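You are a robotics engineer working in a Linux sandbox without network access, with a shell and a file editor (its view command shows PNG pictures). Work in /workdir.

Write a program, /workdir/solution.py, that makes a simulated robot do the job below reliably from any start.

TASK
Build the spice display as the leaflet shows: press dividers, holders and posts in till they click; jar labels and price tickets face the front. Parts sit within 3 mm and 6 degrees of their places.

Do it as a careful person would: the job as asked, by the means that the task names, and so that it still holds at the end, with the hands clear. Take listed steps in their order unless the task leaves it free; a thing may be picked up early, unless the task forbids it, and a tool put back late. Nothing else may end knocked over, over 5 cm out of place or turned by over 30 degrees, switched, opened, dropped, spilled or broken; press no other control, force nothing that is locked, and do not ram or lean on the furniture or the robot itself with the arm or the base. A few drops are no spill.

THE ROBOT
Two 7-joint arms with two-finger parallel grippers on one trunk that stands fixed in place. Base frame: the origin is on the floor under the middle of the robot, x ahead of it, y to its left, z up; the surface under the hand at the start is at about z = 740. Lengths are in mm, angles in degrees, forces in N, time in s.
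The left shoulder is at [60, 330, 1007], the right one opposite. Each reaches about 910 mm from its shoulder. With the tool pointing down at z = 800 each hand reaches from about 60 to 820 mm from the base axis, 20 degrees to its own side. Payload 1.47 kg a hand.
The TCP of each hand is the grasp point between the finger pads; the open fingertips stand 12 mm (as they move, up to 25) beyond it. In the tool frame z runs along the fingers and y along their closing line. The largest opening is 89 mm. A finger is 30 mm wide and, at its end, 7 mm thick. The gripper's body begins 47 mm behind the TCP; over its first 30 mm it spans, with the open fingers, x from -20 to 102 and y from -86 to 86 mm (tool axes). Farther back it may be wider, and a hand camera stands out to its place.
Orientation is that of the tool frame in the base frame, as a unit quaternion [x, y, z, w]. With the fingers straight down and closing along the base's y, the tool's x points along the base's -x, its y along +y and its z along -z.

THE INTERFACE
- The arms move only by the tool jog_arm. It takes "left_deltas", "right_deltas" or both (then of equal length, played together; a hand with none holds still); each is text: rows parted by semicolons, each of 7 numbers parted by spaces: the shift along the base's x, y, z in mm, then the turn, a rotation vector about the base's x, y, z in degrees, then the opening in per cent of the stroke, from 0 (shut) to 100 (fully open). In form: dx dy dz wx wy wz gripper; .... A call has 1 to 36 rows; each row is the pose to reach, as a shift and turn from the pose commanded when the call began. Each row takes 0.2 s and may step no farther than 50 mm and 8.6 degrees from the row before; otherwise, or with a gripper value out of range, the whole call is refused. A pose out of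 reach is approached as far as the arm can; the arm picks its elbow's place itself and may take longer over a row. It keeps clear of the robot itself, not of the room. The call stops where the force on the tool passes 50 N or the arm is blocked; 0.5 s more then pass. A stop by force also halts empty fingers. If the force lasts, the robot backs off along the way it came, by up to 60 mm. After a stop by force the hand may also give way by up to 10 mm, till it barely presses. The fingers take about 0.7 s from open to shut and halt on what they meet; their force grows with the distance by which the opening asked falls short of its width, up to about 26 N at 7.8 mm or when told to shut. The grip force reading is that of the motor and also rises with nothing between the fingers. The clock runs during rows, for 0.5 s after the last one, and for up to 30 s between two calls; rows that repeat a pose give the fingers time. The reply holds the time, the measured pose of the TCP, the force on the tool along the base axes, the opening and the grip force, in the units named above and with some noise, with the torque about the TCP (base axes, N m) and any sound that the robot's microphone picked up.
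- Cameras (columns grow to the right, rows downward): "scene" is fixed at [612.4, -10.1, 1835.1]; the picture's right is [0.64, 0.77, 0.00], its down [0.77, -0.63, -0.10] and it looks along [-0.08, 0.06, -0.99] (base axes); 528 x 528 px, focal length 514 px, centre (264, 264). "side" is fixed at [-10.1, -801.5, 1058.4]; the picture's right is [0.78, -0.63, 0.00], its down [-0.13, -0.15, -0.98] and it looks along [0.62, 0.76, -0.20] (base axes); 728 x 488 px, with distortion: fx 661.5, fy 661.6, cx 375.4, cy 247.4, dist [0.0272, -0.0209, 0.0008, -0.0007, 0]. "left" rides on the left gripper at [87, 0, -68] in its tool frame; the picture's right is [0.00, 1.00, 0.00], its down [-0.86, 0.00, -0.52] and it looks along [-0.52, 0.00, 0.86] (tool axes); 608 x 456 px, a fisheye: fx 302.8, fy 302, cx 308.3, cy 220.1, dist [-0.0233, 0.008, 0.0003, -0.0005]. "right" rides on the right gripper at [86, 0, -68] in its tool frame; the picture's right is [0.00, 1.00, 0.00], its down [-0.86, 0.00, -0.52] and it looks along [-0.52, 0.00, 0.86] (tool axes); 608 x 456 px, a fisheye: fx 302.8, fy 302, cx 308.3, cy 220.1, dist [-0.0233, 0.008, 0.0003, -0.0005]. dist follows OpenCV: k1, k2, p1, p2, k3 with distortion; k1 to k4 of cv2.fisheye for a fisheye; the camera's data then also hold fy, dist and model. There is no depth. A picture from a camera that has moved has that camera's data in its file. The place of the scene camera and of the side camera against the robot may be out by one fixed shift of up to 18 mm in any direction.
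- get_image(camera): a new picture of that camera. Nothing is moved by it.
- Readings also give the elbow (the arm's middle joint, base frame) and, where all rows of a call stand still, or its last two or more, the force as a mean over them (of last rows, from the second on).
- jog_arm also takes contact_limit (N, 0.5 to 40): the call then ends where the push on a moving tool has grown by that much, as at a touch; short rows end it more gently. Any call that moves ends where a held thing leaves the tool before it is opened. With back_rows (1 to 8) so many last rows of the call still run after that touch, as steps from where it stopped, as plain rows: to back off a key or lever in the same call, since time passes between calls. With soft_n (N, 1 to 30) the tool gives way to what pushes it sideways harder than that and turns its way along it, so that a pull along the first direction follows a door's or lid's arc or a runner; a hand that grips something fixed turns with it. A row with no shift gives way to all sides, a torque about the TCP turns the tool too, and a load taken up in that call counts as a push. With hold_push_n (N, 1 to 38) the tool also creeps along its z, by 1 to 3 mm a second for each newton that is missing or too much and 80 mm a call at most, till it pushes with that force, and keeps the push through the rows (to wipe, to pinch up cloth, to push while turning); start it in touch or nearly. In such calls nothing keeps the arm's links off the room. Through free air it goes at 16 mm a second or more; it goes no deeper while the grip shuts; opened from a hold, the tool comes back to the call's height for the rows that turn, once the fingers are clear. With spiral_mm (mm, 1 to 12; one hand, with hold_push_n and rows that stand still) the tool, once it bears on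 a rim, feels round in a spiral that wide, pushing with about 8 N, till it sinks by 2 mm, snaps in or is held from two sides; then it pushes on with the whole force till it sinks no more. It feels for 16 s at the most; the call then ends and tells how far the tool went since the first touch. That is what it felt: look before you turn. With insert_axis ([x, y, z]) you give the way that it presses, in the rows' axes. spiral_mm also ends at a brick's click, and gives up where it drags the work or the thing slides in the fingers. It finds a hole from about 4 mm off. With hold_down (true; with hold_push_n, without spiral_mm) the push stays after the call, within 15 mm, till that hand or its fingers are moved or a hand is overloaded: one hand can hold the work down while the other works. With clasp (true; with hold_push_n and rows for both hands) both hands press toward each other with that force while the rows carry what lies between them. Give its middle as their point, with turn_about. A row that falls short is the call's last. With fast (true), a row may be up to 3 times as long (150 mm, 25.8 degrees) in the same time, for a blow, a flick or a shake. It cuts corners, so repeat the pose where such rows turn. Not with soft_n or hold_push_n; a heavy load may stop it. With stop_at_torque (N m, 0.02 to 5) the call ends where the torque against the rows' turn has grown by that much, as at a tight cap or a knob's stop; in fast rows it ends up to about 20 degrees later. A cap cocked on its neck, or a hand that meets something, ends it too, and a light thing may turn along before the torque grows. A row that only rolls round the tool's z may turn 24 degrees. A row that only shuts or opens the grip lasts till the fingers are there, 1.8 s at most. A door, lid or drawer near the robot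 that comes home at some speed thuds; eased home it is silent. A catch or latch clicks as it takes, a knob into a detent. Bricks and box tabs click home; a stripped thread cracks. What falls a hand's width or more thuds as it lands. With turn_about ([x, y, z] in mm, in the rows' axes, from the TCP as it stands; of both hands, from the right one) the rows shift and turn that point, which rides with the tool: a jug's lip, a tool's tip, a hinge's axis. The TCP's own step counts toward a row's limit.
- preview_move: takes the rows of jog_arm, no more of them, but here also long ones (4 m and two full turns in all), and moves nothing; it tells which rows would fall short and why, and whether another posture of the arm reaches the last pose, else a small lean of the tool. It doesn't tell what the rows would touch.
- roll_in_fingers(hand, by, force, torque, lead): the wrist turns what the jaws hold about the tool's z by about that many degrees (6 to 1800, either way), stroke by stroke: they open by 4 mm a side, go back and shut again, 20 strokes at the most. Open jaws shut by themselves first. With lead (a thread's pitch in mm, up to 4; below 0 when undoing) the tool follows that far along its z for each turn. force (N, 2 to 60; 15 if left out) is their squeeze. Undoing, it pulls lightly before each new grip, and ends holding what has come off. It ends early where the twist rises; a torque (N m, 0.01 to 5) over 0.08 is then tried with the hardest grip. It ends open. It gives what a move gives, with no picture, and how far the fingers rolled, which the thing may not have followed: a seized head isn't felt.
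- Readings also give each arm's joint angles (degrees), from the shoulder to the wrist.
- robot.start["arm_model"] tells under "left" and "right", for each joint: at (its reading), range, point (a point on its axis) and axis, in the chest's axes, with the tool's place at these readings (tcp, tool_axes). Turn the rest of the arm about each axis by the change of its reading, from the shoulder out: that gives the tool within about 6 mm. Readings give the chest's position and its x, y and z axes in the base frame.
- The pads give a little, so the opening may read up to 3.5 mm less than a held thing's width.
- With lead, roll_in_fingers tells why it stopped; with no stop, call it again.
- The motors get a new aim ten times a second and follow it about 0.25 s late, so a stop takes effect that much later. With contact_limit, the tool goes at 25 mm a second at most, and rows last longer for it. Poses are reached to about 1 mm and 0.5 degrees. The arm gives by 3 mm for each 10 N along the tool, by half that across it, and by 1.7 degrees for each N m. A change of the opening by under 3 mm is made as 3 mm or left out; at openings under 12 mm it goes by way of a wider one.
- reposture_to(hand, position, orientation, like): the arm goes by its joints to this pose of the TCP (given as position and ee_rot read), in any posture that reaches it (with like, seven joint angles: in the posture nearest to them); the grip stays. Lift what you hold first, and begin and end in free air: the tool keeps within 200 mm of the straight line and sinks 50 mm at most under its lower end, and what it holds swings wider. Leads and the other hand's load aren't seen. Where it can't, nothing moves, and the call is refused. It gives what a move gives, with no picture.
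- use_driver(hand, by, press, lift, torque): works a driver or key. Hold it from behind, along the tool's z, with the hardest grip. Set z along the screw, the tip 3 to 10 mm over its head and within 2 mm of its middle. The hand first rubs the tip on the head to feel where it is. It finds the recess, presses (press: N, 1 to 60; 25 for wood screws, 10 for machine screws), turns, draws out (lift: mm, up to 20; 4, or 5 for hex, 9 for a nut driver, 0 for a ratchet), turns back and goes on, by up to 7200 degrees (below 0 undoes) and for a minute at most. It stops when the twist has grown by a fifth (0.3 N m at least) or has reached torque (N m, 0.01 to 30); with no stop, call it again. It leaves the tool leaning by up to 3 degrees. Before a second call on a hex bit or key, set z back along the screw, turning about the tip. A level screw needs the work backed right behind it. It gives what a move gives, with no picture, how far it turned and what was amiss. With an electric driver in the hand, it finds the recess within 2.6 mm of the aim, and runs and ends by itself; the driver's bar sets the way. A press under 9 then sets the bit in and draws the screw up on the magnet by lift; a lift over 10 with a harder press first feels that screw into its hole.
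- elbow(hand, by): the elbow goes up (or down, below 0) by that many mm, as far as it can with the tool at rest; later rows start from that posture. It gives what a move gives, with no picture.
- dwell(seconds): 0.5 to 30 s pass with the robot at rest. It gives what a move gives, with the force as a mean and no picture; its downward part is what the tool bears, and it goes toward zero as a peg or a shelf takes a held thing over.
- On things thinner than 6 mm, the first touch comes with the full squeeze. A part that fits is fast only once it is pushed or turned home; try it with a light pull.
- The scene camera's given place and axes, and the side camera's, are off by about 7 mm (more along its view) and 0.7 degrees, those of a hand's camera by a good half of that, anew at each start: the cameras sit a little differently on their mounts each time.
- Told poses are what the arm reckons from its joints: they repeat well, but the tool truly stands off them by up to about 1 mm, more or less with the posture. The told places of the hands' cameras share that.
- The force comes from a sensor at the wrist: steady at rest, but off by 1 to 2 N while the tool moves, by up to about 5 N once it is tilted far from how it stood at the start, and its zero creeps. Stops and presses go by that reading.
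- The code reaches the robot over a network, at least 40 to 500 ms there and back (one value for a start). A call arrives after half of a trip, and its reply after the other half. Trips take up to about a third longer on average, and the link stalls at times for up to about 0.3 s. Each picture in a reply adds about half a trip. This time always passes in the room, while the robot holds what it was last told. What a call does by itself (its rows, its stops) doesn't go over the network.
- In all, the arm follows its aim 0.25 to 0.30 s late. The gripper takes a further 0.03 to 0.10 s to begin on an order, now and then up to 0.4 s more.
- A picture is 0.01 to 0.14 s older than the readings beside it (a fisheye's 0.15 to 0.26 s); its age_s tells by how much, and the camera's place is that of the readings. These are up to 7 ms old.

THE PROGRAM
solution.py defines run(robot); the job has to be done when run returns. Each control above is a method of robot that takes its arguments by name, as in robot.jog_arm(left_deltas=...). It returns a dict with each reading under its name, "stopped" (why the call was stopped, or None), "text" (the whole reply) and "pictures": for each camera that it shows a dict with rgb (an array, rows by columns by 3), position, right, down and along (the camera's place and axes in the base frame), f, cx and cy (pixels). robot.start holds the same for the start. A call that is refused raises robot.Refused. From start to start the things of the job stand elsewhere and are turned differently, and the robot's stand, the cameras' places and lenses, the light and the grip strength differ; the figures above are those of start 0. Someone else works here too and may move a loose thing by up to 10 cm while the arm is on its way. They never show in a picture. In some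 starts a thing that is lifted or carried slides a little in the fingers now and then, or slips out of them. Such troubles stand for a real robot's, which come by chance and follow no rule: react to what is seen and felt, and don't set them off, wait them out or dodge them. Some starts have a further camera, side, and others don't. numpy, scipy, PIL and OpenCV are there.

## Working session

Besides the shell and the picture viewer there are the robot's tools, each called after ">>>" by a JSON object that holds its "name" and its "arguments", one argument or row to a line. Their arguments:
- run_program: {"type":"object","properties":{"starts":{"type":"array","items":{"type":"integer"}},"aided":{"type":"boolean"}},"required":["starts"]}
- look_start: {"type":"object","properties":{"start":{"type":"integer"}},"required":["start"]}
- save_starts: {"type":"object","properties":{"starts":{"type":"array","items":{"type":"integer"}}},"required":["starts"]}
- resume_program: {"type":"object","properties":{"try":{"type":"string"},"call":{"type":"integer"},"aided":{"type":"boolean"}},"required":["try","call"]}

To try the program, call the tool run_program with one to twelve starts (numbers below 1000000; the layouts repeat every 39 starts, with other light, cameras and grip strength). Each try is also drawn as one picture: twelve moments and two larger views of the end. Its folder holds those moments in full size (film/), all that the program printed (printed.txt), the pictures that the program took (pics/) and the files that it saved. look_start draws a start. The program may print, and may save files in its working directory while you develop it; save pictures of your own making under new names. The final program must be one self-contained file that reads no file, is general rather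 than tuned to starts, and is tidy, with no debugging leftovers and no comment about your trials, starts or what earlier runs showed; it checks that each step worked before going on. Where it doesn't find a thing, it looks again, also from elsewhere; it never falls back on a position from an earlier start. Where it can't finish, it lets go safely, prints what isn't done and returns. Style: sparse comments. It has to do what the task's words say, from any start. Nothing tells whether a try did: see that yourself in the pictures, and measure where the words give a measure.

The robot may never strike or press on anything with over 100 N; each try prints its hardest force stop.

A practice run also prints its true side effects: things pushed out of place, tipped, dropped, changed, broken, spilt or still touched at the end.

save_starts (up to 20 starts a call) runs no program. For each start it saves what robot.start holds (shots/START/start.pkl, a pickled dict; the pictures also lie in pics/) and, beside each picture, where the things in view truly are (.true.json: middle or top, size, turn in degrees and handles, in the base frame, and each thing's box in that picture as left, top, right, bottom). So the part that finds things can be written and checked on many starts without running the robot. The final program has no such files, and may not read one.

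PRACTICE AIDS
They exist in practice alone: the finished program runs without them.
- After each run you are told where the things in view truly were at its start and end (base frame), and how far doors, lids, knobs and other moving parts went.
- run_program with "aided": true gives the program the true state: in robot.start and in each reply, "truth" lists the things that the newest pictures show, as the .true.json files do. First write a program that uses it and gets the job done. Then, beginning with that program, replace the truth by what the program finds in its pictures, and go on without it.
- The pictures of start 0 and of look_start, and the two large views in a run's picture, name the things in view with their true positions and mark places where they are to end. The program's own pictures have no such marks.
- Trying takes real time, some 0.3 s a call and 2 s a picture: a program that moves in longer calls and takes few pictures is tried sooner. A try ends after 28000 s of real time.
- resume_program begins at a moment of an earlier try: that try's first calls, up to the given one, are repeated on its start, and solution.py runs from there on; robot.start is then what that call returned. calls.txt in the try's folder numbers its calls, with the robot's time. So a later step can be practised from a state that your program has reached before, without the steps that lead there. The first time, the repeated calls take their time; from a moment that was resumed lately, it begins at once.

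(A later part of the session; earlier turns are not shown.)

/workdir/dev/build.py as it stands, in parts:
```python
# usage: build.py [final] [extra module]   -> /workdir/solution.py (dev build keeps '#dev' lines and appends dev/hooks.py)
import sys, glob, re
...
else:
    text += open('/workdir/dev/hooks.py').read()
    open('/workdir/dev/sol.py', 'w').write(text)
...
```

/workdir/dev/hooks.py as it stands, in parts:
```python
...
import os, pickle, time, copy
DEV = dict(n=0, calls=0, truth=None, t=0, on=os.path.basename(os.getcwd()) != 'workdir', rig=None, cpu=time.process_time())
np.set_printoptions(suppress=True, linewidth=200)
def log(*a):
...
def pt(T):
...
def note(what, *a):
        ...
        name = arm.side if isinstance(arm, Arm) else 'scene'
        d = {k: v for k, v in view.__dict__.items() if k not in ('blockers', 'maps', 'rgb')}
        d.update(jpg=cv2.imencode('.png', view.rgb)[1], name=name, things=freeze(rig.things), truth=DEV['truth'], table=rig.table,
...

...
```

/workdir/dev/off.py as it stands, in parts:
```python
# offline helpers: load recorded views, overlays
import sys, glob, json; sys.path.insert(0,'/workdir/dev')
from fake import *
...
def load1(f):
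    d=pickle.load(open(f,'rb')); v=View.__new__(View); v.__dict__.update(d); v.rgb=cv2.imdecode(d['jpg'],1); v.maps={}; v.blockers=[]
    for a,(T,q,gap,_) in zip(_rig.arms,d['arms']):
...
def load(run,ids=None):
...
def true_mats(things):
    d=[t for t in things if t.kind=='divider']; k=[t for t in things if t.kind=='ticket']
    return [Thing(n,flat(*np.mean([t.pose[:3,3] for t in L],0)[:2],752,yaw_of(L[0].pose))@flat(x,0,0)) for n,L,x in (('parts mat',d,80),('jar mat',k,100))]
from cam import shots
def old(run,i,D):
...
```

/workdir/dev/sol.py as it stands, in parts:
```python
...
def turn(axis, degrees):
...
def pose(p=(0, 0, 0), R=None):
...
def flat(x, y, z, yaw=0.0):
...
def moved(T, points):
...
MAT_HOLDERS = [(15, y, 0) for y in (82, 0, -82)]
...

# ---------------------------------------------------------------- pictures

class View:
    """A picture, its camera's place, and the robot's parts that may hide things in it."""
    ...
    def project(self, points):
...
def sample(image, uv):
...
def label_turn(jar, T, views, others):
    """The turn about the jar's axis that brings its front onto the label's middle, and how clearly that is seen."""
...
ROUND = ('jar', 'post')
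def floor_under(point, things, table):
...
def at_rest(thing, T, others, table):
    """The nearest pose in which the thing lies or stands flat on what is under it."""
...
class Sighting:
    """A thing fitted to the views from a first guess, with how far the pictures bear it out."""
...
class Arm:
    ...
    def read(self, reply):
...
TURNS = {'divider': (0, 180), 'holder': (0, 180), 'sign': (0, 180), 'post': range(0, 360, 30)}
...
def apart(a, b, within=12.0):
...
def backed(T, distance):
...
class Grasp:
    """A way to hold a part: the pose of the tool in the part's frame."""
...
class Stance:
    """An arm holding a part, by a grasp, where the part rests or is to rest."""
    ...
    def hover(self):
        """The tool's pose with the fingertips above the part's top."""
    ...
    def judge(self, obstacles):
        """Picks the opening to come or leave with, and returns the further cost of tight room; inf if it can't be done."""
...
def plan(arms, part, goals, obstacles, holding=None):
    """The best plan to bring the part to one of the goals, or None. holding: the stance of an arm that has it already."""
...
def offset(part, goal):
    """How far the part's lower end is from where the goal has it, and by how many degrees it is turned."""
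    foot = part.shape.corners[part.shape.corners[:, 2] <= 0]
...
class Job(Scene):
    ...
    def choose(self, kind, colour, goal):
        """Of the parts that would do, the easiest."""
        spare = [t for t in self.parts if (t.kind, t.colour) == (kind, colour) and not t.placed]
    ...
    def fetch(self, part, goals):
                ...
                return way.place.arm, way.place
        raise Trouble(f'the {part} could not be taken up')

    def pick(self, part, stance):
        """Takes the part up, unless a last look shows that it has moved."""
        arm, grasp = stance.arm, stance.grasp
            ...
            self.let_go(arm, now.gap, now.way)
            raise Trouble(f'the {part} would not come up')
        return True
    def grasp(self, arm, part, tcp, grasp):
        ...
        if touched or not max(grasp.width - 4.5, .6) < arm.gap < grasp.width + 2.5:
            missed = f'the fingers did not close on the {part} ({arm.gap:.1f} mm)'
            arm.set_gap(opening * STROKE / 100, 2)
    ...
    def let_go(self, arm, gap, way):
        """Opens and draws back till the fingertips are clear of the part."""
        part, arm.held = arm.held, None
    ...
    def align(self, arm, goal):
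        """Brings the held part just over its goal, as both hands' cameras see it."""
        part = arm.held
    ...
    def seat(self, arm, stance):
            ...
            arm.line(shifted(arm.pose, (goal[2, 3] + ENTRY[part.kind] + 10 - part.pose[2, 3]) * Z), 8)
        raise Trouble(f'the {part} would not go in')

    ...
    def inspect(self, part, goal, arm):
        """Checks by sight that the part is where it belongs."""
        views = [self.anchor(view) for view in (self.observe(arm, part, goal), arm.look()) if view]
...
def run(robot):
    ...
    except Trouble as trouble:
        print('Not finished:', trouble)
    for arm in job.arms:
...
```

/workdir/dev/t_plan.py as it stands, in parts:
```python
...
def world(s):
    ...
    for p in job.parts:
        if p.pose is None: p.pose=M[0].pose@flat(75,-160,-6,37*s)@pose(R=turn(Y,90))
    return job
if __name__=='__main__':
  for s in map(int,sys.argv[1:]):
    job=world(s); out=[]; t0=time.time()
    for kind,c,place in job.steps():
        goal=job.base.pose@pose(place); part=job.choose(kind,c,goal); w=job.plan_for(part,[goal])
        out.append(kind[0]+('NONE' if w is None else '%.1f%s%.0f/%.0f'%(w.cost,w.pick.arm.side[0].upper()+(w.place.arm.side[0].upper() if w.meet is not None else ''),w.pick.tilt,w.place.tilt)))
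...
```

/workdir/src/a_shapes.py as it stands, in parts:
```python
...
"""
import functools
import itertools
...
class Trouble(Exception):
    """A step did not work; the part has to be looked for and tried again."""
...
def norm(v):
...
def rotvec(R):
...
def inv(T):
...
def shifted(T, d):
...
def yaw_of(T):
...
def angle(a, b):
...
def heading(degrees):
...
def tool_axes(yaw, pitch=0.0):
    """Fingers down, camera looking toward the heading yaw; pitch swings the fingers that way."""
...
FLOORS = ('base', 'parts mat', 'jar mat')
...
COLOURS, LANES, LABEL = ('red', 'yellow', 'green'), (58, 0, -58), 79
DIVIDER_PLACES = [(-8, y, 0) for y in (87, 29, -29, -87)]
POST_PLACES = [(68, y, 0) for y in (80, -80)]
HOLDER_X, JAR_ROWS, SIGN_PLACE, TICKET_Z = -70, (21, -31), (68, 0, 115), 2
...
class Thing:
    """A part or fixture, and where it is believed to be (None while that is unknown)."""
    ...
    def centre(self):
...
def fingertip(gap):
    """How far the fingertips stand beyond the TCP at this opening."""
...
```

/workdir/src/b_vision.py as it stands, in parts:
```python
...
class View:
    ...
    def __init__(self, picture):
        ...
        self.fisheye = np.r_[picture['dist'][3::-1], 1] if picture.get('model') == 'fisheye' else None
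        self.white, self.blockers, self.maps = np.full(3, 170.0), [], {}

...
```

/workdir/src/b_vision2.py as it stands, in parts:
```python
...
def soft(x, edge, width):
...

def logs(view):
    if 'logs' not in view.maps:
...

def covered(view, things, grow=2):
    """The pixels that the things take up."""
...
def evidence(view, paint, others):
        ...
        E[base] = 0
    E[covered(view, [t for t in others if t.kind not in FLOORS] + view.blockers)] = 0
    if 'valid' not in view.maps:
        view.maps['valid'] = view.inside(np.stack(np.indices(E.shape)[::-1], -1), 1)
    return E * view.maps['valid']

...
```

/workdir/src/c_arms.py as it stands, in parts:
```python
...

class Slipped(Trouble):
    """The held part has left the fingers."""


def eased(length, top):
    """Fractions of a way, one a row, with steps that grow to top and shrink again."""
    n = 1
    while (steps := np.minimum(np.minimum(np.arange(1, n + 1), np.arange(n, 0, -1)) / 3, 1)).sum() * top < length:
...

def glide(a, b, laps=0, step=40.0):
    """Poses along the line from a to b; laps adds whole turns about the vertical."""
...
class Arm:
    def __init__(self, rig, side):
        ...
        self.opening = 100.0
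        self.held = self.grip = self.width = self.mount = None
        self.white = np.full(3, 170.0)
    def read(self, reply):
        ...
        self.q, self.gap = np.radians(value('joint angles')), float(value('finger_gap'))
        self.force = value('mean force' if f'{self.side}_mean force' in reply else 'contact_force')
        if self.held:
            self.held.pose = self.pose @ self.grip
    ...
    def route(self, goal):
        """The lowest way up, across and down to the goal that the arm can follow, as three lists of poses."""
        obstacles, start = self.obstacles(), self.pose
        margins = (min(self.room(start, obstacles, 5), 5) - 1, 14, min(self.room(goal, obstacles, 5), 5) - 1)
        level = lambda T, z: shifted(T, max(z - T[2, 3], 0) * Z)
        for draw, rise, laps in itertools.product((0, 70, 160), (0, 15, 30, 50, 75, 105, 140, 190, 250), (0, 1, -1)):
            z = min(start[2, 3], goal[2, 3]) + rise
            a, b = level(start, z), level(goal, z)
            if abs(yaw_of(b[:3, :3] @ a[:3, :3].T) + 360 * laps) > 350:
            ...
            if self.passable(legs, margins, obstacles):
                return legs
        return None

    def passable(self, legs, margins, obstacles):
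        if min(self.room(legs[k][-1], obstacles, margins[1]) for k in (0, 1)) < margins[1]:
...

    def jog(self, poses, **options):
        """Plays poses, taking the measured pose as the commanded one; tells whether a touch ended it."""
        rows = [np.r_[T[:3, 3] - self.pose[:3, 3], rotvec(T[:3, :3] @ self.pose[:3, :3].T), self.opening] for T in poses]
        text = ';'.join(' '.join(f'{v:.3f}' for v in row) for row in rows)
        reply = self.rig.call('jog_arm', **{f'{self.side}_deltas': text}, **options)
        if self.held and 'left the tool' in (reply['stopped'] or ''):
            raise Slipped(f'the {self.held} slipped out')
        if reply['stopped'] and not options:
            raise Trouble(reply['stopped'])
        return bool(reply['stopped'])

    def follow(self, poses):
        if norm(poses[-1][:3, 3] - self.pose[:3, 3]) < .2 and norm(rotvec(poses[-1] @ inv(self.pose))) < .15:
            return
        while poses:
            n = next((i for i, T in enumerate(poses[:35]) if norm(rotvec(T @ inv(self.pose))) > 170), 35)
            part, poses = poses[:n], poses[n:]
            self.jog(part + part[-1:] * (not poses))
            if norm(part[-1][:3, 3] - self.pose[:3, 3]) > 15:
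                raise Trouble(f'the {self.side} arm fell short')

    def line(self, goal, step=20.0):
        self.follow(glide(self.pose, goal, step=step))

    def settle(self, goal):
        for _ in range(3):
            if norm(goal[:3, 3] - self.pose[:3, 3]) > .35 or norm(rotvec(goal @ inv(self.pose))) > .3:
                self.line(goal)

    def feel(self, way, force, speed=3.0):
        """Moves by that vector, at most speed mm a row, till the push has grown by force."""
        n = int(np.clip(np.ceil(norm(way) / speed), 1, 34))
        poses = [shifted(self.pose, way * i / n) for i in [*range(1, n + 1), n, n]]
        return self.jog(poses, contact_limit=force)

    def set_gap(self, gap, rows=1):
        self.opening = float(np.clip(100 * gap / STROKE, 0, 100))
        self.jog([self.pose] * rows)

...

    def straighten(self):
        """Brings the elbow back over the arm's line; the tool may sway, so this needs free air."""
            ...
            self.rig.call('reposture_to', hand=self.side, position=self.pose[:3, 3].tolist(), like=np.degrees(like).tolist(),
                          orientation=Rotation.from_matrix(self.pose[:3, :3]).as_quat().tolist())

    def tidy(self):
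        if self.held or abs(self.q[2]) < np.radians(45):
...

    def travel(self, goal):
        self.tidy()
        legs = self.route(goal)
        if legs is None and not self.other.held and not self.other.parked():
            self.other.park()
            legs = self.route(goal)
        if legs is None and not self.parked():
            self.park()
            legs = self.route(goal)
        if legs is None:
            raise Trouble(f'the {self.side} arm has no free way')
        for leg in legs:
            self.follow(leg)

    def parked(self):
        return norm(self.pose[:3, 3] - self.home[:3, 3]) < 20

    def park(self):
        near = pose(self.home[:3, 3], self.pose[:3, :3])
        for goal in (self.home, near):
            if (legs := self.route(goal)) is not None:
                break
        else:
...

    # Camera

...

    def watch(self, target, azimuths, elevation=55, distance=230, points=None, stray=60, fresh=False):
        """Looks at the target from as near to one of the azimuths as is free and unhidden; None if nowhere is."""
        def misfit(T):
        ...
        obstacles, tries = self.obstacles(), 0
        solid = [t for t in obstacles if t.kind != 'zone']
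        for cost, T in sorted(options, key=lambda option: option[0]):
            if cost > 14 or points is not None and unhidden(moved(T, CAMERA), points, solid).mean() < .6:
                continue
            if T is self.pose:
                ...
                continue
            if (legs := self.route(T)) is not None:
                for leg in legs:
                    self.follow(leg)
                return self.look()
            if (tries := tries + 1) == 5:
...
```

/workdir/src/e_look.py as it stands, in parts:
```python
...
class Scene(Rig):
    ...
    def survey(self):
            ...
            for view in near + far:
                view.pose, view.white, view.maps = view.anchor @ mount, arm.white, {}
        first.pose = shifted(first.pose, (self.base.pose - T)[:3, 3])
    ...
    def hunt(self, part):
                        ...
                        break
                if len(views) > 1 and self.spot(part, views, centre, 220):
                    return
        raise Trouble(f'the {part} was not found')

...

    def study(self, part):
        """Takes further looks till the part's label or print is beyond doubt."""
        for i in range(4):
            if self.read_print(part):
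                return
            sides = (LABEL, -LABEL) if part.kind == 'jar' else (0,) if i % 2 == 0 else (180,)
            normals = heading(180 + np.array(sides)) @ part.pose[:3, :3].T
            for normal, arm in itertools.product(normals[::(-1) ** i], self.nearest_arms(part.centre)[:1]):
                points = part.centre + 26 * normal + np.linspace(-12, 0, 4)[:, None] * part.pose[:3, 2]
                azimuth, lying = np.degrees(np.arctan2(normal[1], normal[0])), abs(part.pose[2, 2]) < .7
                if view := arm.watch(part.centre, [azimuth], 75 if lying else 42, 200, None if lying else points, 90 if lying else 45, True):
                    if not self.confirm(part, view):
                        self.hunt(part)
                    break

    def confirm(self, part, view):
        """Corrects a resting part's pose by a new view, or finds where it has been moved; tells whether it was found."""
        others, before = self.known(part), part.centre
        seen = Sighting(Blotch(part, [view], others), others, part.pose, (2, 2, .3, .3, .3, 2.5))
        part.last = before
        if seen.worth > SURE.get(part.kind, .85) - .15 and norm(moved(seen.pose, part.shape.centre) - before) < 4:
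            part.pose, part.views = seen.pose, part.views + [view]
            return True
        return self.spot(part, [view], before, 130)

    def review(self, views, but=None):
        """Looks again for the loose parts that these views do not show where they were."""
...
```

```bash
cd /workdir/dev; export OMP_NUM_THREADS=1 OPENBLAS_NUM_THREADS=1; python3 - <<'EOF'
s=open('t_plan.py').read()
s=s.replace("if p.pose is None: p.pose=M[0].pose@flat(75,-160,-6,37*s)@pose(R=turn(Y,90))","if p.pose is None: p.pose=M[0].pose@pose(MAT_HOLDERS[2])")
open('t_plan.py','w').write(s)
EOF
(timeout 550 python3 t_plan.py 1 2 3 14 > /tmp/p1.txt &  timeout 550 python3 t_plan.py 23 30 31 33 > /tmp/p2.txt; wait); cat /tmp/p1.txt /tmp/p2.txt | awk '{print $1,$2,$3,$10,$11,$12,$13}'; python3 - <<'EOF'
import sys; sys.path.insert(0,'/workdir/dev')
from off import *
ims=[]
from t_plan import world
for s in (0,4,5,6,10,12,20,24,25,28,29,32,36,14,3,2):
    st=pickle.load(open(f'/workdir/shots/{s}/start.pkl','rb')); v=View(st['pictures']['scene']); M=world(s).mats['parts mat']
    g=np.stack(np.meshgrid(np.arange(200,-200,-1.4),np.arange(220,-220,-1.4),[0],indexing='ij'),-1)[:,:,0]
    im=sample(v.rgb,v.project(moved(M.pose,g))).copy(); cv2.putText(im,str(s),(5,20),0,.7,(255,0,0),2); ims.append(im)
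cv2.imwrite('/workdir/view/a.png',np.vstack([np.hstack(ims[i:i+4]) for i in range(0,16,4)])[...,::-1])
EOF
```

```text
1 [618 60] h1.4R0/0 h1.5R0/0 h7.3RL0/0 t0.2L0/0
2 [668 -40] h6.6RL0/0 hNONE hNONE t0.1L0/0
3 [618 60] h1.6R0/0 h7.1RL0/0 h7.7RL0/0 t0.2L0/0
14 [618 60] h1.4R0/0 h1.5R0/0 h6.2RL0/0 t0.2L0/0
23 [568 10] h1.5R0/0 h1.6R0/0 h6.2RL0/0 t0.1L0/0
30 [568 10] h1.5R0/0 h1.6R0/0 h6.2RL0/0 t0.1L0/0
31 [518 160] h1.4R0/0 h1.5R0/0 h6.2RL0/0 t0.2L0/0
33 [618 60] h0.2R0/0 h0.3R0/0 h6.2RL0/0 t0.2L0/0
```

View /workdir/view/a.png

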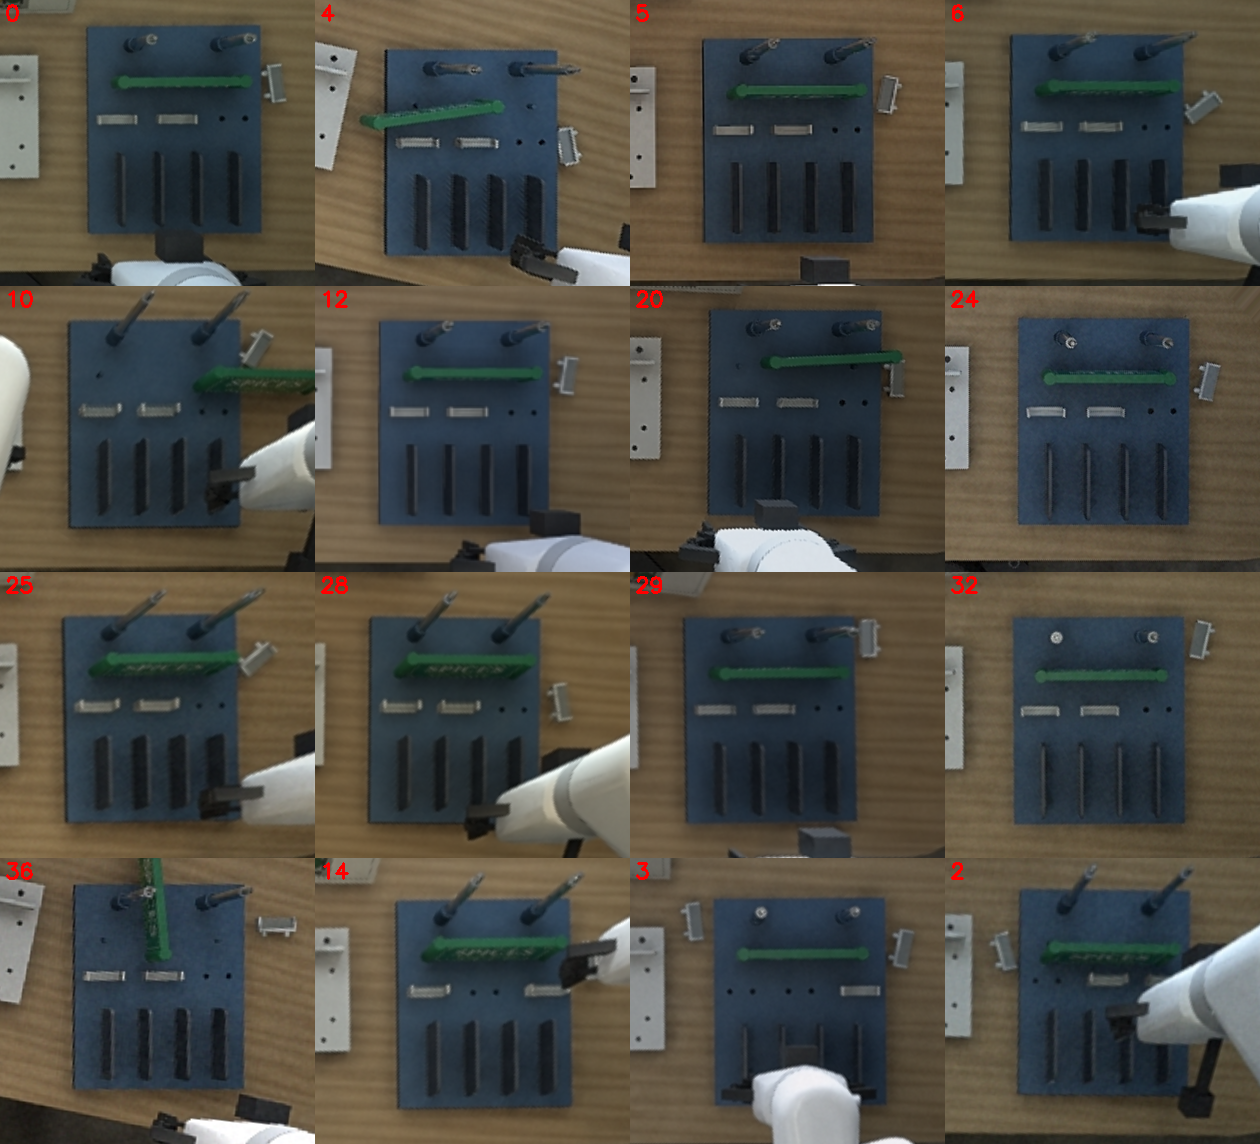

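```bash
cd /workdir; python3 - <<'EOF'
import re
def sub(path, old, new, count=1):
    s=open(path).read(); assert old in s, (path, old[:60]); open(path,'w').write(s.replace(old,new,count))
# ---- memory: small caches instead of maps kept with each view
sub('src/a_shapes.py','import functools','import contextlib\nimport functools')
sub('src/b_vision.py',"self.white, self.blockers, self.maps = np.full(3, 170.0), [], {}","self.white, self.blockers = np.full(3, 170.0), []")
s=open('src/b_vision2.py').read()
a=s.index('def logs(view):'); b=s.index('def covered(')
s=s[:a]+'''@functools.lru_cache(8)
def logs(view):
    blurred = cv2.GaussianBlur(view.rgb.astype(np.float32), (0, 0), .7)
    return np.log((blurred + 6) / (view.white + 6)).astype(np.float32)


@functools.lru_cache(40)
def likeness(view, paint):
    """For each pixel, from 0 to 1, how like that paint it is; the base plate counts as white."""
    if paint == 'ground':
        return np.maximum(likeness(view, 'blue'), likeness(view, 'wood'))
    if paint == 'any':
        return 1 - likeness(view, 'ground')
    L = cv2.GaussianBlur(logs(view), (0, 0), .6)
    a, b, light = L[..., 0] - L[..., 1], L[..., 1] - L[..., 2], L.mean(2)
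    grey = lambda width: soft(-abs(a + b + .03), -width, .06) * soft(-abs(a - b), -.22, .06)
    return {
        'red': lambda: soft(a, .48, .1),
        'yellow': lambda: soft(b, .62, .12) * soft(-abs(a - .2), -.25, .08),
        'green': lambda: soft(b - a, .42, .1) * soft(-a, .2, .08),
        'blue': lambda: soft(-a - b, .31, .06) * soft(-b, .07, .05) * soft(light, -1.75, .15),
        'wood': lambda: soft(a + b, .28, .07) * soft(-abs(b - a - .1), -.22, .06) * soft(-b, -.52, .08) * soft(light, -1.5, .2),
        'white': lambda: grey(.2) * soft(light, -.6, .15),
        'pale': lambda: grey(.22) * soft(light, -1.15, .15),
        'dark': lambda: np.maximum(grey(.34) * soft(-light, 1.1, .15), soft(-light, 1.7, .15) * soft(-abs(a - b), -.3, .1)),
    }[paint]().astype(np.float32)


@functools.lru_cache(40)
def usable(view):
    """The pixels that lie inside the lens's field and are not taken up by the robot."""
    return view.inside(np.stack(np.indices(view.rgb.shape[:2])[::-1], -1), 1) & ~covered(view, view.blockers)


'''+s[b:]
s=s.replace('''    E[covered(view, [t for t in others if t.kind not in FLOORS] + view.blockers)] = 0
    if 'valid' not in view.maps:
        view.maps['valid'] = view.inside(np.stack(np.indices(E.shape)[::-1], -1), 1)
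    return E * view.maps['valid']''','''    E[covered(view, [t for t in others if t.kind not in FLOORS])] = 0
    return E * usable(view)''')
open('src/b_vision2.py','w').write(s)
sub('src/e_look.py',"view.pose, view.white, view.maps = view.anchor @ mount, arm.white, {}","view.pose, view.white = view.anchor @ mount, arm.white")

# ---- arms
p='src/c_arms.py'
sub(p,'''class Slipped(Trouble):
    """The held part has left the fingers."""
''','''class Slipped(Trouble):
    """The part that an arm held has left the fingers."""

    def __init__(self, arm):
        super().__init__(f'the {arm.held} slipped out of the fingers')
        self.arm = arm
''')
sub(p,"self.held = self.grip = self.width = self.mount = None","self.aim = self.held = self.grip = self.width = self.mount = None")
sub(p,'''        self.force = value('mean force' if f'{self.side}_mean force' in reply else 'contact_force')
''','''        self.force = value('contact_force')  #dev
        if self.aim is None:
            self.aim = self.pose
''')
sub(p,'''        for draw, rise, laps in itertools.product((0, 70, 160), (0, 15, 30, 50, 75, 105, 140, 190, 250), (0, 1, -1)):
            z = min(start[2, 3], goal[2, 3]) + rise
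''','''        lowest = min(start[2, 3], goal[2, 3])
        if not self.held and norm((goal - start)[:2, 3]) > 60:
            lowest = max(lowest, self.rig.table + 135)
        for draw, rise, laps in itertools.product((0, 70, 160), (0, 15, 30, 50, 75, 105, 140, 190, 250), (0, 1, -1)):
            z = lowest + rise
''')
sub(p,'''"""The lowest way up, across and down to the goal that the arm can follow, as three lists of poses."""
        obstacles, start = self.obstacles(), self.pose''','''"""The poses of the lowest way up, across and down to the goal that the arm can follow, or None."""
        obstacles, start = self.obstacles(), self.aim''')
sub(p,'''                return legs
        return None

    def passable''','''                return [T for leg, first in zip(legs, (start, a, b)) if not same(first, leg[-1]) for T in leg + leg[-1:]]
        return None

    def passable''')
s=open(p).read()
a=s.index('    def jog(self'); b=s.index('    def straighten')
s=s[:a]+'''    def jog(self, poses, **options):
        """Plays the poses; tells whether a touch ended it."""
        rows = [np.r_[T[:3, 3] - self.aim[:3, 3], rotvec(T[:3, :3] @ self.aim[:3, :3].T), self.opening] for T in poses]
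        text = ';'.join(' '.join(f'{v:.3f}' for v in row) for row in rows)
        stopped = self.rig.call('jog_arm', **{f'{self.side}_deltas': text}, **options)['stopped']
        # The arm comes to rest up to a millimetre off its aim, so the aim is only eased toward the reading.
        off, turned = (self.pose - poses[-1])[:3, 3], rotvec(self.pose @ inv(poses[-1]))
        self.aim = self.pose
        if not stopped and norm(off) < 1.8 and norm(turned) < 1.2:
            self.aim = pose(poses[-1][:3, 3] + off / 4, turn(turned, .25) @ poses[-1][:3, :3])
        if self.held and ('left the tool' in (stopped or '') or self.gap < self.width - 5):
            raise Slipped(self)
        if stopped and not options:
            raise Trouble(stopped)
        return bool(stopped)

    def follow(self, poses):
        while poses:
            n = next((i for i, T in enumerate(poses[:36]) if norm(rotvec(T @ inv(self.aim))) > 170), 36)
            part, poses = poses[:n], poses[n:]
            self.jog(part)
            if norm(part[-1][:3, 3] - self.pose[:3, 3]) > 15:
                raise Trouble(f'the {self.side} arm fell short')

    def line(self, goal, step=20.0):
        if not same(self.aim, goal):
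            self.follow(glide(self.aim, goal, step=step) + [goal])

    def feel(self, way, force, speed):
        """Moves by that vector, at most speed mm a row, till the push has grown by force."""
        n = int(np.clip(np.ceil(norm(way) / speed), 1, 35))
        return self.jog([shifted(self.aim, way * i / n) for i in [*range(1, n + 1), n]], contact_limit=force)

    def set_gap(self, gap, rows=1):
        self.opening = float(np.clip(100 * gap / STROKE, 0, 100))
        self.jog([self.aim] * rows)

'''+s[b:]
s=s.replace('''                          orientation=Rotation.from_matrix(self.pose[:3, :3]).as_quat().tolist())
''','''                          orientation=Rotation.from_matrix(self.pose[:3, :3]).as_quat().tolist())
            self.aim = self.pose
''')
a=s.index('    def travel(self'); b=s.index('    # Camera')
s=s[:a]+'''    def travel(self, goal):
        self.tidy()
        way = self.route(goal)
        for arm in (self.other, self):
            if way is None and not arm.parked() and (arm is self or not arm.held):
                arm.park()
                way = self.route(goal)
        if way is None:
            raise Trouble(f'the {self.side} arm has no free way')
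        self.follow(way)

    def parked(self):
        return norm(self.pose[:3, 3] - self.home[:3, 3]) < 20

    def park(self):
        for goal in (self.home, pose(self.home[:3, 3], self.pose[:3, :3])):
            if (way := self.route(goal)) is not None:
                self.follow(way)
                return self.straighten()
        raise Trouble(f'the {self.side} arm has no free way home')

'''+s[b:]
s=s.replace('''    def watch(self, target, azimuths, elevation=55, distance=230, points=None, stray=60, fresh=False):
        """Looks at the target from as near to one of the azimuths as is free and unhidden; None if nowhere is."""''',
'''    def watch(self, target, azimuths, elevation=55, distance=230, stray=60, fresh=False, part=None, points=None):
        """Looks at the target from as near to one of the azimuths as is free and shows those points of the part; None if nowhere is."""''')
s=s.replace('''        solid = [t for t in obstacles if t.kind != 'zone']
        for cost, T in sorted(options, key=lambda option: option[0]):
            if cost > 14 or points is not None and unhidden(moved(T, CAMERA), points, solid).mean() < .6:
''','''        solid = [t for t in obstacles if t.kind != 'zone' and t is not part]
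        for cost, T in sorted(options, key=lambda option: option[0]):
            if cost > 14 or part and unhidden(moved(T, CAMERA), moved(part.pose, points), solid).mean() < .7:
''')
s=s.replace('''            if (legs := self.route(T)) is not None:
                for leg in legs:
                    self.follow(leg)
                return self.look()''','''            if (way := self.route(T)) is not None:
                self.follow(way)
                return self.look()''')
s=s.replace('''def glide(a, b''','''def same(a, b):
    return norm((a - b)[:3, 3]) < .3 and norm(rotvec(a @ inv(b))) < .2


def glide(a, b''')
open(p,'w').write(s)

# ---- looking
p='src/e_look.py'
s=open(p).read()
a=s.index('    def study(self'); b=s.index('    def review(self')
s=s[:a]+'''    def study(self, part):
        """Takes further looks till the part's label or print is beyond doubt."""
        for i in range(4):
            if self.read_print(part):
                return
            lying = abs(part.pose[2, 2]) < .7
            normal = heading(180 + (LABEL * (-1) ** i if part.kind == 'jar' else 180 * (i % 2)))
            points = normal * (part.shape.hi[0] + 3) + np.linspace(.3, .6, 4)[:, None] * part.shape.hi * Z
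            azimuth = np.degrees(np.arctan2(*(part.pose[:3, :3] @ normal)[1::-1]))
            for arm in self.nearest_arms(part.centre)[:1]:
                view = (arm.watch(part.centre, [azimuth], 75, 200, 90, True) if lying
                        else arm.watch(part.centre, [azimuth], 42, 200, 45, True, part, points))
                if view and not self.confirm(part, view):
                    self.hunt(part)

    def confirm(self, part, view):
        """Corrects a resting part's pose by a new view, or finds where it has been moved; tells whether it was found."""
        others, part.last, spread = self.known(part), part.centre, (2, 2, .3, .3, .3, 2.5)
        seen = Sighting(Blotch(part, [view], others), others, part.pose, spread)
        if seen.worth > SURE.get(part.kind, .85) - .15 and norm(moved(seen.pose, part.shape.centre) - part.last) < 4:
            part.views = part.views + [view]
            part.pose = Sighting(Blotch(part, part.views[-3:], others), others, seen.pose, spread).pose
            return True
        return self.spot(part, [view], part.last, 130)

'''+s[b:]
s=s.replace('''                if len(views) > 1 and self.spot(part, views, centre, 220):
                    return
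''','''                if len(views) > 1 and self.spot(part, views, centre, 220):
                    return self.review(views, part)
''')
open(p,'w').write(s)
sub('dev/off.py',"v.maps={}; ","")
sub('dev/hooks.py',"('blockers', 'maps', 'rgb')","('blockers', 'rgb')")
EOF
cat > src/f_job.py <<'EOF'


# ---------------------------------------------------------------- handling

def offset(part, goal):
    """How far the part's lower end is from where the goal has it, and by how many degrees it is turned."""
    foot = [(0, 0, part.shape.lo[2])] if part.kind in ROUND else part.shape.corners[part.shape.corners[:, 2] <= 0]
    degrees = angle(part.pose[:3, 2], goal[:3, 2]) if part.kind == 'post' else norm(rotvec(part.pose @ inv(goal)))
    return norm(moved(part.pose, foot) - moved(goal, foot)).max(), degrees


def upright(part):
    return part.pose[2, 2] > .9


class Hands(Scene):
    """Takes parts up, passes them from hand to hand and puts them aside."""

    def holder_of(self, part):
        return next((arm for arm in self.arms if arm.held is part), None)

    def plan_for(self, part, goals, without=()):
        holding = None
        if arm := self.holder_of(part):
            holding = Stance(arm, Grasp(part.kind, inv(arm.grip), arm.width), part.pose, False)
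            holding.cost = holding.extra = 0.0
            holding.grasp.possible = True
        return plan(self.arms, part, goals, [t for t in self.known(part) if t not in without], holding)

    def fetch(self, part, goals, make_way=True):
        """Brings the part into a hand that can set it down at one of the goals; returns that hand's stance there."""
        for _ in range(8):
            if part.pose is None:
                self.hunt(part)
            if not self.holder_of(part):
                self.study(part)
            way = self.plan_for(part, goals)
            if way is None and not make_way:
                break
            if way is None:
                self.make_way(part, goals)
                continue
            note('plan', part, part.pose, way.cost, way.pick.arm.side, pt(way.pick.tcp), way.pick.gap, way.place.arm.side, pt(way.place.tcp), way.place.gap)  #dev
            if self.holder_of(part) or self.pick(part, way.pick):
                if way.meet is not None:
                    self.hand_over(part, way)
                return way.place
        raise Trouble(f'the {part} could not be taken up')

    def pick(self, part, stance):
        """Takes the part up, unless a last look shows that it has moved."""
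        arm, grasp = stance.arm, stance.grasp
        arm.set_gap(stance.gap)
        arm.travel(stance.hover())
        view = arm.look()
        if not self.confirm(part, view):
            part.pose = None
            return False
        self.review([view], part)
        options = [Stance(arm, grasp, part.pose @ flat(0, 0, 0, yaw), False) for yaw in TURNS.get(part.kind, (0,))]
        now = min(options, key=lambda s: norm(rotvec(s.tcp @ inv(stance.tcp))))
        if (norm((now.tcp - stance.tcp)[:3, 3]) > 6 or norm(rotvec(now.tcp @ inv(stance.tcp))) > 16
                or now.judge(self.known(part)) == np.inf):
            return False
        if now.gap != stance.gap:
            arm.set_gap(now.gap)
        arm.line(now.hover())
        self.grasp(arm, part, now.tcp, grasp)
        if arm.feel(now.way * (36 if part.kind == 'post' else 14), 25, 5):
            self.let_go(arm, now.gap, now.way)
            raise Trouble(f'the {part} would not come up')
        return True

    def grasp(self, arm, part, tcp, grasp):
        start, gap = arm.aim, arm.opening * STROKE / 100
        touched = arm.feel((tcp - start)[:3, 3], 7, 5) and norm((tcp - arm.pose)[:3, 3]) > 3
        if not touched:
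            arm.set_gap(0, 3)
        if touched or not max(grasp.width - 4.5, .6) < arm.gap < grasp.width + 2.5:
            missed = f'the fingers did not close on the {part} ({arm.gap:.1f} mm)'
            arm.set_gap(gap, 2)
            arm.line(start)
            if not self.holder_of(part):
                part.last, part.pose = part.centre, None
            raise Trouble(missed)
        off = inv(arm.pose) @ tcp
        arm.held, arm.width = part, grasp.width
        arm.grip = pose(off[:3, 3] * (1, 0, 1), turn(Y, rotvec(off)[1])) @ inv(grasp.tcp)
        part.placed, part.views = False, []

    def let_go(self, arm, gap, way):
        """Opens and draws back till the fingertips are clear of the part."""
        part, arm.held = arm.held, None
        arm.set_gap(gap, 3)
        reach = (moved(part.pose, part.shape.corners) @ way).max() - (moved(arm.pose, gripper(round(gap)).corners) @ way).min()
        arm.line(shifted(arm.aim, way * min(reach + 25, 75)), 12)

    def hand_over(self, part, way):
        giver, taker, grasp = way.pick.arm, way.place.arm, way.place.grasp
        if not taker.parked():
            taker.park()
        giver.travel(way.meet @ inv(giver.grip))
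        taker.set_gap(grasp.width + 16)
        taker.travel(backed(part.pose @ grasp.tcp, 55))
        self.measure(giver, [giver.look(), taker.look()], 1)
        taker.line(backed(part.pose @ grasp.tcp, 45))
        self.grasp(taker, part, part.pose @ grasp.tcp, grasp)
        self.let_go(giver, giver.width + 16, -giver.pose[:3, 2])
        giver.park()

    def measure(self, arm, views, doubt):
        """Finds how the part sits in the fingers; tells whether it was seen."""
        part, others = arm.held, self.known(arm.held)
        fits = [fit(part, views, others, np.array([3, 1, 4, 1.5, 4, 2]) * share, arm.pose[:3, :3]) for share in (doubt, doubt / 3)]
        T, met, length = max(fits, key=lambda result: result[1])
        if met < .4 or length < 40:
            return False
        if part.kind == 'jar':
            degrees, margin = label_turn(part, T, views, others)
            note('label', degrees, margin)  #dev
            T = T @ flat(0, 0, 0, degrees * (margin > 1.5))
        part.pose, arm.grip = T, inv(arm.pose) @ T
        return True

    def spots(self, part, away_from=None):
        """Poses at rest on the mats that are clear of all else, the handiest first."""
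        others = [t for t in self.known(part) if t.kind not in FLOORS]
        stands = part.kind in ('jar', 'sign')
        R = self.base.pose[:3, :3] if stands else part.pose[:3, :3]
        options = []
        for mat, x, y, yaw in itertools.product(self.mats.values(), range(-110, 111, 22), range(-88, 89, 22), (0, 90)):
            T = pose(moved(mat.pose, (x, y, 0)), turn(Z, yaw) @ R)
            T[:3, 3] -= np.r_[(T[:3, :3] @ part.shape.centre)[:2], (part.shape.corners @ R[2]).min()]
            points = moved(T, part.shape.corners)
            if (abs(moved(inv(mat.pose), points)[:, :2]) > mat.shape.hi[:2] - 5).any():
                continue
            points = moved(T, part.shape.points[::4])
            room = self.room(points + 70 * Z * (0, 0, 0), others, 70) if False else min(t.distance(points, 70) for t in others)
            if room > 12 and mat.distance(points + 8 * Z, 8) > 7.5:
                arm = min(self.arms, key=lambda arm: norm(arm.shoulder - part.centre))
                options.append((norm((T[:3, 3] - arm.shoulder)[:2]) / 100 - room / 15 + yaw / 200, T))
        chosen = []
        for _, T in sorted(options, key=lambda option: option[0]):
            if all(norm((T - U)[:3, 3]) > 60 or norm(rotvec(T @ inv(U))) > 45 for U in chosen):
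                chosen.append(T)
        return chosen[:8]

    def put_aside(self, part, spot):
        stance = self.fetch(part, [spot], make_way=False)
        arm = stance.arm
        arm.travel(shifted(stance.where, 20 * Z) @ inv(arm.grip))
        if not arm.feel(-26 * Z, 3, 1.5):
            arm.feel(-6 * Z, 3, 1)
        self.let_go(arm, stance.gap, Z)
        part.pose = at_rest(part, part.pose, self.known(part), self.table)
        if not self.confirm(part, arm.look()):
            part.pose = None

    def make_way(self, part, goals):
        """Moves what is in the way, or the part itself, so that the part can then be brought to a goal."""
        nearness = lambda t: min(apart(t, Thing(part.kind, T), 140) for T in (part.pose, *goals))
        loose = sorted((t for t in self.known(part) if t in self.parts and not t.placed
                        and (t.kind in ('jar', 'sign') or not upright(t)) and nearness(t) < 140), key=nearness)
        if loose and not self.holder_of(part) and self.plan_for(part, goals, loose):
            blocker = next((t for t in loose if self.plan_for(part, goals, [t])), loose[0])
            for spot in self.spots(blocker):
                if apart(Thing(blocker.kind, spot), part, 60) > nearness(blocker) + 15 and self.plan_for(blocker, [spot]):
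                    note('aside', blocker, spot)  #dev
                    return self.put_aside(blocker, spot)
        if part.kind in ('jar', 'sign') or not upright(part):
            for spot in self.spots(part):
                if self.plan_for(part, [spot]) and plan(self.arms, Thing(part.kind, spot), goals, self.known(part)):
                    note('aside', part, spot)  #dev
                    return self.put_aside(part, spot)
        if upright(part) or self.holder_of(part):
            raise Trouble(f'there is no way to bring the {part} to its place')
        self.drag(part, goals)

    def drag(self, part, goals):
        """Slides a lying part out of a tight place, under the shut fingertips."""
        others = self.known(part)
        floor = lambda point: floor_under(point, others, self.table)
        top = np.r_[part.centre[:2], moved(part.pose, part.shape.corners)[:, 2].max() + fingertip(0)]
        for length, degrees in itertools.product((22, 45), range(0, 360, 45)):
            shift = length * heading(degrees)
            path = [Thing(part.kind, shifted(part.pose, shift * t + 2 * Z)) for t in (.3, .6, 1)]
            if (floor(top + shift) != floor(top) or any(apart(there, t) < .5 for there in path for t in others)
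                    or not plan(self.arms, Thing(part.kind, shifted(part.pose, shift)), goals, others)):
                continue
            for arm, yaw in itertools.product(self.nearest_arms(top), range(0, 360, 45)):
                T = pose(top, tool_axes(180 + yaw))
                hands = [moved(shifted(T, d + 3 * Z), gripper(0).points) for d in (0, shift / 2, shift)]
                if arm.posture(T) is not None and min(self.room(points, others, 3) for points in hands) > 1.5:
                    note('drag', part, shift)  #dev
                    arm.set_gap(0)
                    arm.travel(shifted(T, 20 * Z))
                    arm.feel(-26 * Z, 2.5, 1.5)
                    arm.jog([shifted(arm.aim, shift * t) for t in np.clip(np.linspace(-.3, 1, 20), 0, 1)], hold_push_n=4)
                    arm.line(shifted(arm.aim, 45 * Z))
                    part.last, part.pose = part.centre + shift, None
                    return
        raise Trouble(f'there is no way to grip the {part}')

    def recover(self, trouble, keep=None):
        """Frees the hands of all but the part to keep, and lifts them clear."""
        for arm in self.arms:
            with contextlib.suppress(Trouble):
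                if isinstance(trouble, Slipped) and trouble.arm is arm and (part := arm.held):
                    part.last, part.pose, arm.held = part.centre, None, None
                    arm.set_gap(arm.width + 16)
                    arm.feel(40 * Z, 15, 5)
                elif arm.held and arm.held is not keep:
                    self.put_down(arm)

    def put_down(self, arm):
        """Sets what the hand holds on a mat, or failing that on whatever is under it."""
        part = arm.held
        with contextlib.suppress(Trouble):
            spot = next((T for T in self.spots(part) if self.plan_for(part, [T])), None)
            if spot is not None:
                return self.put_aside(part, spot)
        if arm := self.holder_of(part):
            for _ in range(4):
                if arm.feel(-90 * Z, 4, 2.5):
                    break
            self.let_go(arm, arm.width + 12, Z)
            part.last, part.pose = part.centre, None


# ---------------------------------------------------------------- the job

# How far above its seat a part first meets what takes it.
ENTRY = {'divider': 8, 'post': 10, 'holder': 8, 'ticket': 18, 'jar': 40, 'sign': 18}
PRESSED = ('divider', 'post', 'holder')


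class Step:
    def __init__(self, name, kind, colour, place):
        self.name, self.kind, self.colour, self.place = name, kind, colour, pose(place)
        self.part = None


class Job(Hands):
    def steps(self):
        """The leaflet's steps in their order."""
        lanes = list(zip(self.lanes, LANES))
        return ([Step(f'divider {i}', 'divider', None, p) for i, p in enumerate(DIVIDER_PLACES, 1)]
                + [Step(f'post {i}', 'post', None, p) for i, p in enumerate(POST_PLACES, 1)]
                + [Step(f'holder {i}', 'holder', None, (HOLDER_X, y, 0)) for i, y in enumerate(LANES, 1)]
                + [Step(f'{colour} ticket', 'ticket', colour, (HOLDER_X, y, TICKET_Z)) for colour, y in lanes]
                + [Step(f'{row} {colour} jar', 'jar', colour, (x, y, 0))
                   for row, x in zip(('back', 'front'), JAR_ROWS) for colour, y in (lanes[0], lanes[2], lanes[1])]
                + [Step('sign', 'sign', None, SIGN_PLACE)])

    def install(self, step):
        note('STEP', step.name, DEV['t'], DEV['calls'], time.process_time(), time.time() - DEV['wall'])  #dev
        for left in range(6)[::-1]:
            try:
                step.part = step.part or self.choose(step)
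                stance = self.fetch(step.part, [self.base.pose @ step.place])
                self.seat(stance)
                return self.inspect(step.part, stance, strict=left > 2)
            except Trouble as trouble:
                note('TROUBLE', trouble)  #dev
                self.recover(trouble, step.part if left % 2 else None)
                if not left:
                    raise

    def choose(self, step):
        """Of the parts that would do, the easiest."""
        spare = [t for t in self.parts if (t.kind, t.colour) == (step.kind, step.colour) and not t.placed]
        if len(spare) == 1:
            return spare[0]
        ways = [t.pose is not None and self.plan_for(t, [self.base.pose @ step.place]) for t in spare]
        return spare[int(np.argmin([way.cost if way else 99 for way in ways]))]

    def observe(self, arm, part, goal, height):
        """Both hands' views of the part; the free hand looks along the line on which the fingers close, if it can."""
        azimuths = np.degrees(np.arctan2(*arm.pose[1::-1, 1])) + np.array([0, 180])
        if part.kind == 'jar':
            azimuths = yaw_of(goal) + np.array([125, -125])
        points = np.linspace(-.8, .8, 7)[:, None] * (part.shape.hi * (1, 1, 0)) + height * Z
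        view = arm.other.watch(moved(goal, (0, 0, 30)), azimuths, 38, 300 if part.kind == 'sign' else 220, 75, part=part, points=points)
        return [self.anchor(view) for view in (view, arm.look()) if view]

    def align(self, arm, goal):
        """Brings the held part just over its goal, as both hands' cameras see it."""
        part = arm.held
        for i in range(4):
            over = shifted(goal, (ENTRY[part.kind] + (6 if i else 11)) * Z)
            (arm.travel if norm((over - part.pose)[:2, 3]) > 12 else arm.line)(over @ inv(arm.grip))
            views = self.observe(arm, part, goal, 18 * (part.kind == 'jar'))
            seen = len(views) > 1 and (self.measure(arm, views, .5 if i else 1) or self.measure(arm, views, 2.5))
            distance, degrees = offset(part, over)
            note('align', i, part.pose, distance, degrees, seen, [view.id for view in views])  #dev
            if len(views) > 1 and not seen and arm.gap < .6:
                raise Slipped(arm)
            if distance < 2.5 and degrees < 2.5:
                break
        arm.line(shifted(goal, (ENTRY[part.kind] + 3) * Z) @ inv(arm.grip))

    def seat(self, stance):
        arm, goal, part = stance.arm, stance.where, stance.arm.held
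        height = lambda: part.pose[2, 3] - goal[2, 3]
        for attempt in range(4):
            self.align(arm, goal)
            clicks, pressed = self.clicks, part.kind in PRESSED
            if attempt % 2 and part.kind != 'jar':
                arm.jog([arm.aim] * 3, hold_push_n=28 if pressed else 8, spiral_mm=3, insert_axis=[0, 0, -1])
            elif pressed:
                arm.feel(-(height() + 22) * Z, 22 + 4 * attempt, 1.5)
            else:
                arm.feel(-(height() + .8) * Z, 5, 2.5 if part.kind == 'jar' else 1.5)
            home = self.clicks > clicks if pressed else height() < 3.5
            note('seat', part, home, part.pose, goal)  #dev
            if home:
                return self.let_go(arm, stance.gap, Z)
            if arm.feel((ENTRY[part.kind] + 10 - height()) * Z, 6, 2) and pressed and height() < 3:
                return self.let_go(arm, stance.gap, Z)
        raise Trouble(f'the {part} would not go in')

    def inspect(self, part, stance, strict):
        """Checks by sight that the part is where it belongs."""
        goal = part.pose = stance.where
        views = self.observe(stance.arm, part, goal, .7 * part.shape.hi[2])
        others = self.known(part)
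        seen = Sighting(Blotch(part, views, others), others, goal, (1.5, 1.5, 1, 2, 2, 2))
        part.pose, part.views, part.last = seen.pose, views, part.centre
        self.read_print(part)
        distance, degrees = offset(part, goal)
        note('inspect', part, part.pose, distance, degrees, seen.worth, [view.id for view in views])  #dev
        part.pose, part.placed = goal, True


def run(robot):
    job = Job(robot)
    try:
        job.survey()
        for step in job.steps():
            try:  #dev
                job.install(step)
            except Trouble as trouble:  #dev
                print('Not done:', step.name, trouble)  #dev
                job.recover(trouble)  #dev
    except Trouble as trouble:
        print('Not finished:', trouble)
    note('END', DEV['t'], DEV['calls'], time.process_time(), time.time() - DEV['wall'])  #dev
    for arm in job.arms:
        arm.park()
EOF
python3 - <<'EOF'
def sub(path, old, new, count=1):
    s=open(path).read(); assert old in s, (path, old[:60]); open(path,'w').write(s.replace(old,new,count))
sub('/workdir/src/f_job.py',"self.room(points + 70 * Z * (0, 0, 0), others, 70) if False else ","")
sub('/workdir/src/f_job.py',"def spots(self, part, away_from=None)","def spots(self, part)")
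sub('/workdir/dev/hooks.py',"cpu=time.process_time())","wall=time.time())")
sub('/workdir/dev/t_plan.py',"for kind,c,place in job.steps():\n        goal=job.base.pose@pose(place); part=job.choose(kind,c,goal);","for st in job.steps():\n        kind=st.kind; goal=job.base.pose@st.place; part=job.choose(st);")
EOF
python3 dev/build.py
```

```text
1969 lines
```

```bash
cd /workdir/dev; cat > t_job.py <<'EOF'
# offline: the whole job on the kinematic robot with perfect sight
import sys; sys.path.insert(0,'/workdir/dev')
from t_plan import *
import sol, traceback
class V: id=0
def dry(s,verbose=False):
    job=world(s); fk=job.robot; rng=np.random.default_rng(s); out=[]; M=job.mats['parts mat']
    if s in (0,4,5,6,10,12,20,24,25,28,29,32,36):
        p=[p for p in job.parts if p.kind=='holder'][2]
        while True:
            T=M.pose@flat(rng.uniform(20,125),-rng.uniform(138,155),-6,90+rng.uniform(-45,45)+180*rng.integers(2))@pose(R=turn(Y,90)); p.pose=T@pose(-p.shape.centre)
            if min(apart(p,t) for t in job.known(p))>1: break
    obs=[]
    def look(self): return V()
    Arm.look=look
    def confirm(part,view): part.last=part.centre; return True
    job.confirm=confirm; job.study=lambda p:None; job.review=lambda *a:None; job.anchor=lambda v:v; job.measure=lambda *a:True
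    def hunt(p): raise RuntimeError('hunt')
    job.hunt=hunt
    def inspect(part,stance,strict):
        part.pose=stance.where; job.observe(stance.arm,part,stance.where,.7*part.shape.hi[2]); part.placed=True
    job.inspect=inspect
    def observe(arm,part,goal,h):
        v=Job.observe(job,arm,part,goal,h); e=moved(arm.other.pose,CAMERA)-moved(goal,(0,0,30))
        obs.append('!' if len(v)<2 else '%.0f/%.0f/%.0f'%(min(a:=angle(e*(1,1,0),arm.pose[:3,1]*(1,1,0)),180-a),90-angle(e,Z),norm(e)/10)); return v
    job.observe=observe
    def grasp(arm,part,tcp,g):
        fk.width[arm.side]=g.width-.3; Job.grasp(job,arm,part,tcp,g)
    job.grasp=grasp
    def let_go(arm,gap,way): fk.width[arm.side]=0; Job.let_go(job,arm,gap,way)
    job.let_go=let_go
    def feel(self,way,force,speed):
        if force>20 and way[2]<0: job.clicks+=1; way=way+22*Z
        if force==3: 
            self.jog([shifted(self.aim,-20*Z)]); return True
        return F(self,way,force,speed)
    Arm.feel=feel
    def drag(part,goals):
        c=part.centre; T=part.pose; Job.drag(job,part,goals); part.pose=shifted(T,part.last-c); obs.append('DRAG')
    job.drag=drag
    def aside(part,spot): obs.append('ASIDE-'+part.kind); Job.put_aside(job,part,spot)
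    job.put_aside=aside
    def rec(t,keep=None): obs.append('TROUBLE(%s)'%t); Job.recover(job,t,keep)
    job.recover=rec
    c0=time.process_time()
    for a in job.arms: a.park()
    for st in job.steps():
        t=fk.t; obs.clear()
        try: job.install(st)
        except Trouble as e: obs.append('FAILED')
        o=[x for i,x in enumerate(obs) if x not in obs[:i]]
        if verbose or any(x[0] in '!DATF' or int(x.split('/')[0])>46 and st.kind not in ROUND or int(x.split('/')[1])>55 for x in o): out.append('%s %.0fs %s;'%(st.name,fk.t-t,' '.join(o)))
    print(s,job.base.pose[:2,3].astype(int),'T%.0f cpu%.0f'%(fk.t,time.process_time()-c0),*out,flush=True)
F=Arm.feel
if __name__=='__main__':
    DEV['on']=False; DEV['echo']='e' in sys.argv
    for s in sys.argv[1:]:
        if s.isdigit():
            try: dry(int(s),'v' in sys.argv)
            except Exception: print(s,traceback.format_exc()[-900:])
EOF
export OMP_NUM_THREADS=1 OPENBLAS_NUM_THREADS=1; (python3 t_job.py 13 v > /tmp/p1.txt & python3 t_job.py 2 v > /tmp/p2.txt; wait); cat /tmp/p1.txt /tmp/p2.txt
```

```text
13 [618  60] T634 cpu24 divider 1 28s 0/38/27; divider 2 27s 0/38/27; divider 3 27s 0/38/27; divider 4 27s 0/38/27; post 1 35s 0/38/27; post 2 28s 0/38/27; holder 1 38s 0/38/32; holder 2 26s 13/37/33; holder 3 28s 0/38/32; red ticket 40s 0/28/26; yellow ticket 31s 14/27/27; green ticket 40s 0/28/26; back red jar 41s 35/38/32; back green jar 35s 20/38/32; back yellow jar 28s 25/38/32; front red jar 30s 35/38/32; front green jar 36s 35/38/32; front yellow jar 29s 35/38/32; sign 41s 0/38/30;
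2 [668 -40] T741 cpu39 divider 1 27s 0/38/27; divider 2 27s 0/38/27; divider 3 27s 0/38/27; divider 4 27s 0/38/27; post 1 40s 0/38/27; post 2 27s 15/38/32; holder 1 67s ! 0/38/32; holder 2 70s ASIDE-sign ! 0/28/26; holder 3 26s ! 14/27/27; red ticket 37s 0/28/27; yellow ticket 40s 0/28/27; green ticket 40s 0/28/27; back red jar 38s 5/38/32; back green jar 37s 5/38/32; back yellow jar 28s 40/38/27; front red jar 31s 35/38/32; front green jar 36s 20/38/32; front yellow jar 54s ASIDE-jar 35/38/32; sign 45s 0/38/30;
```

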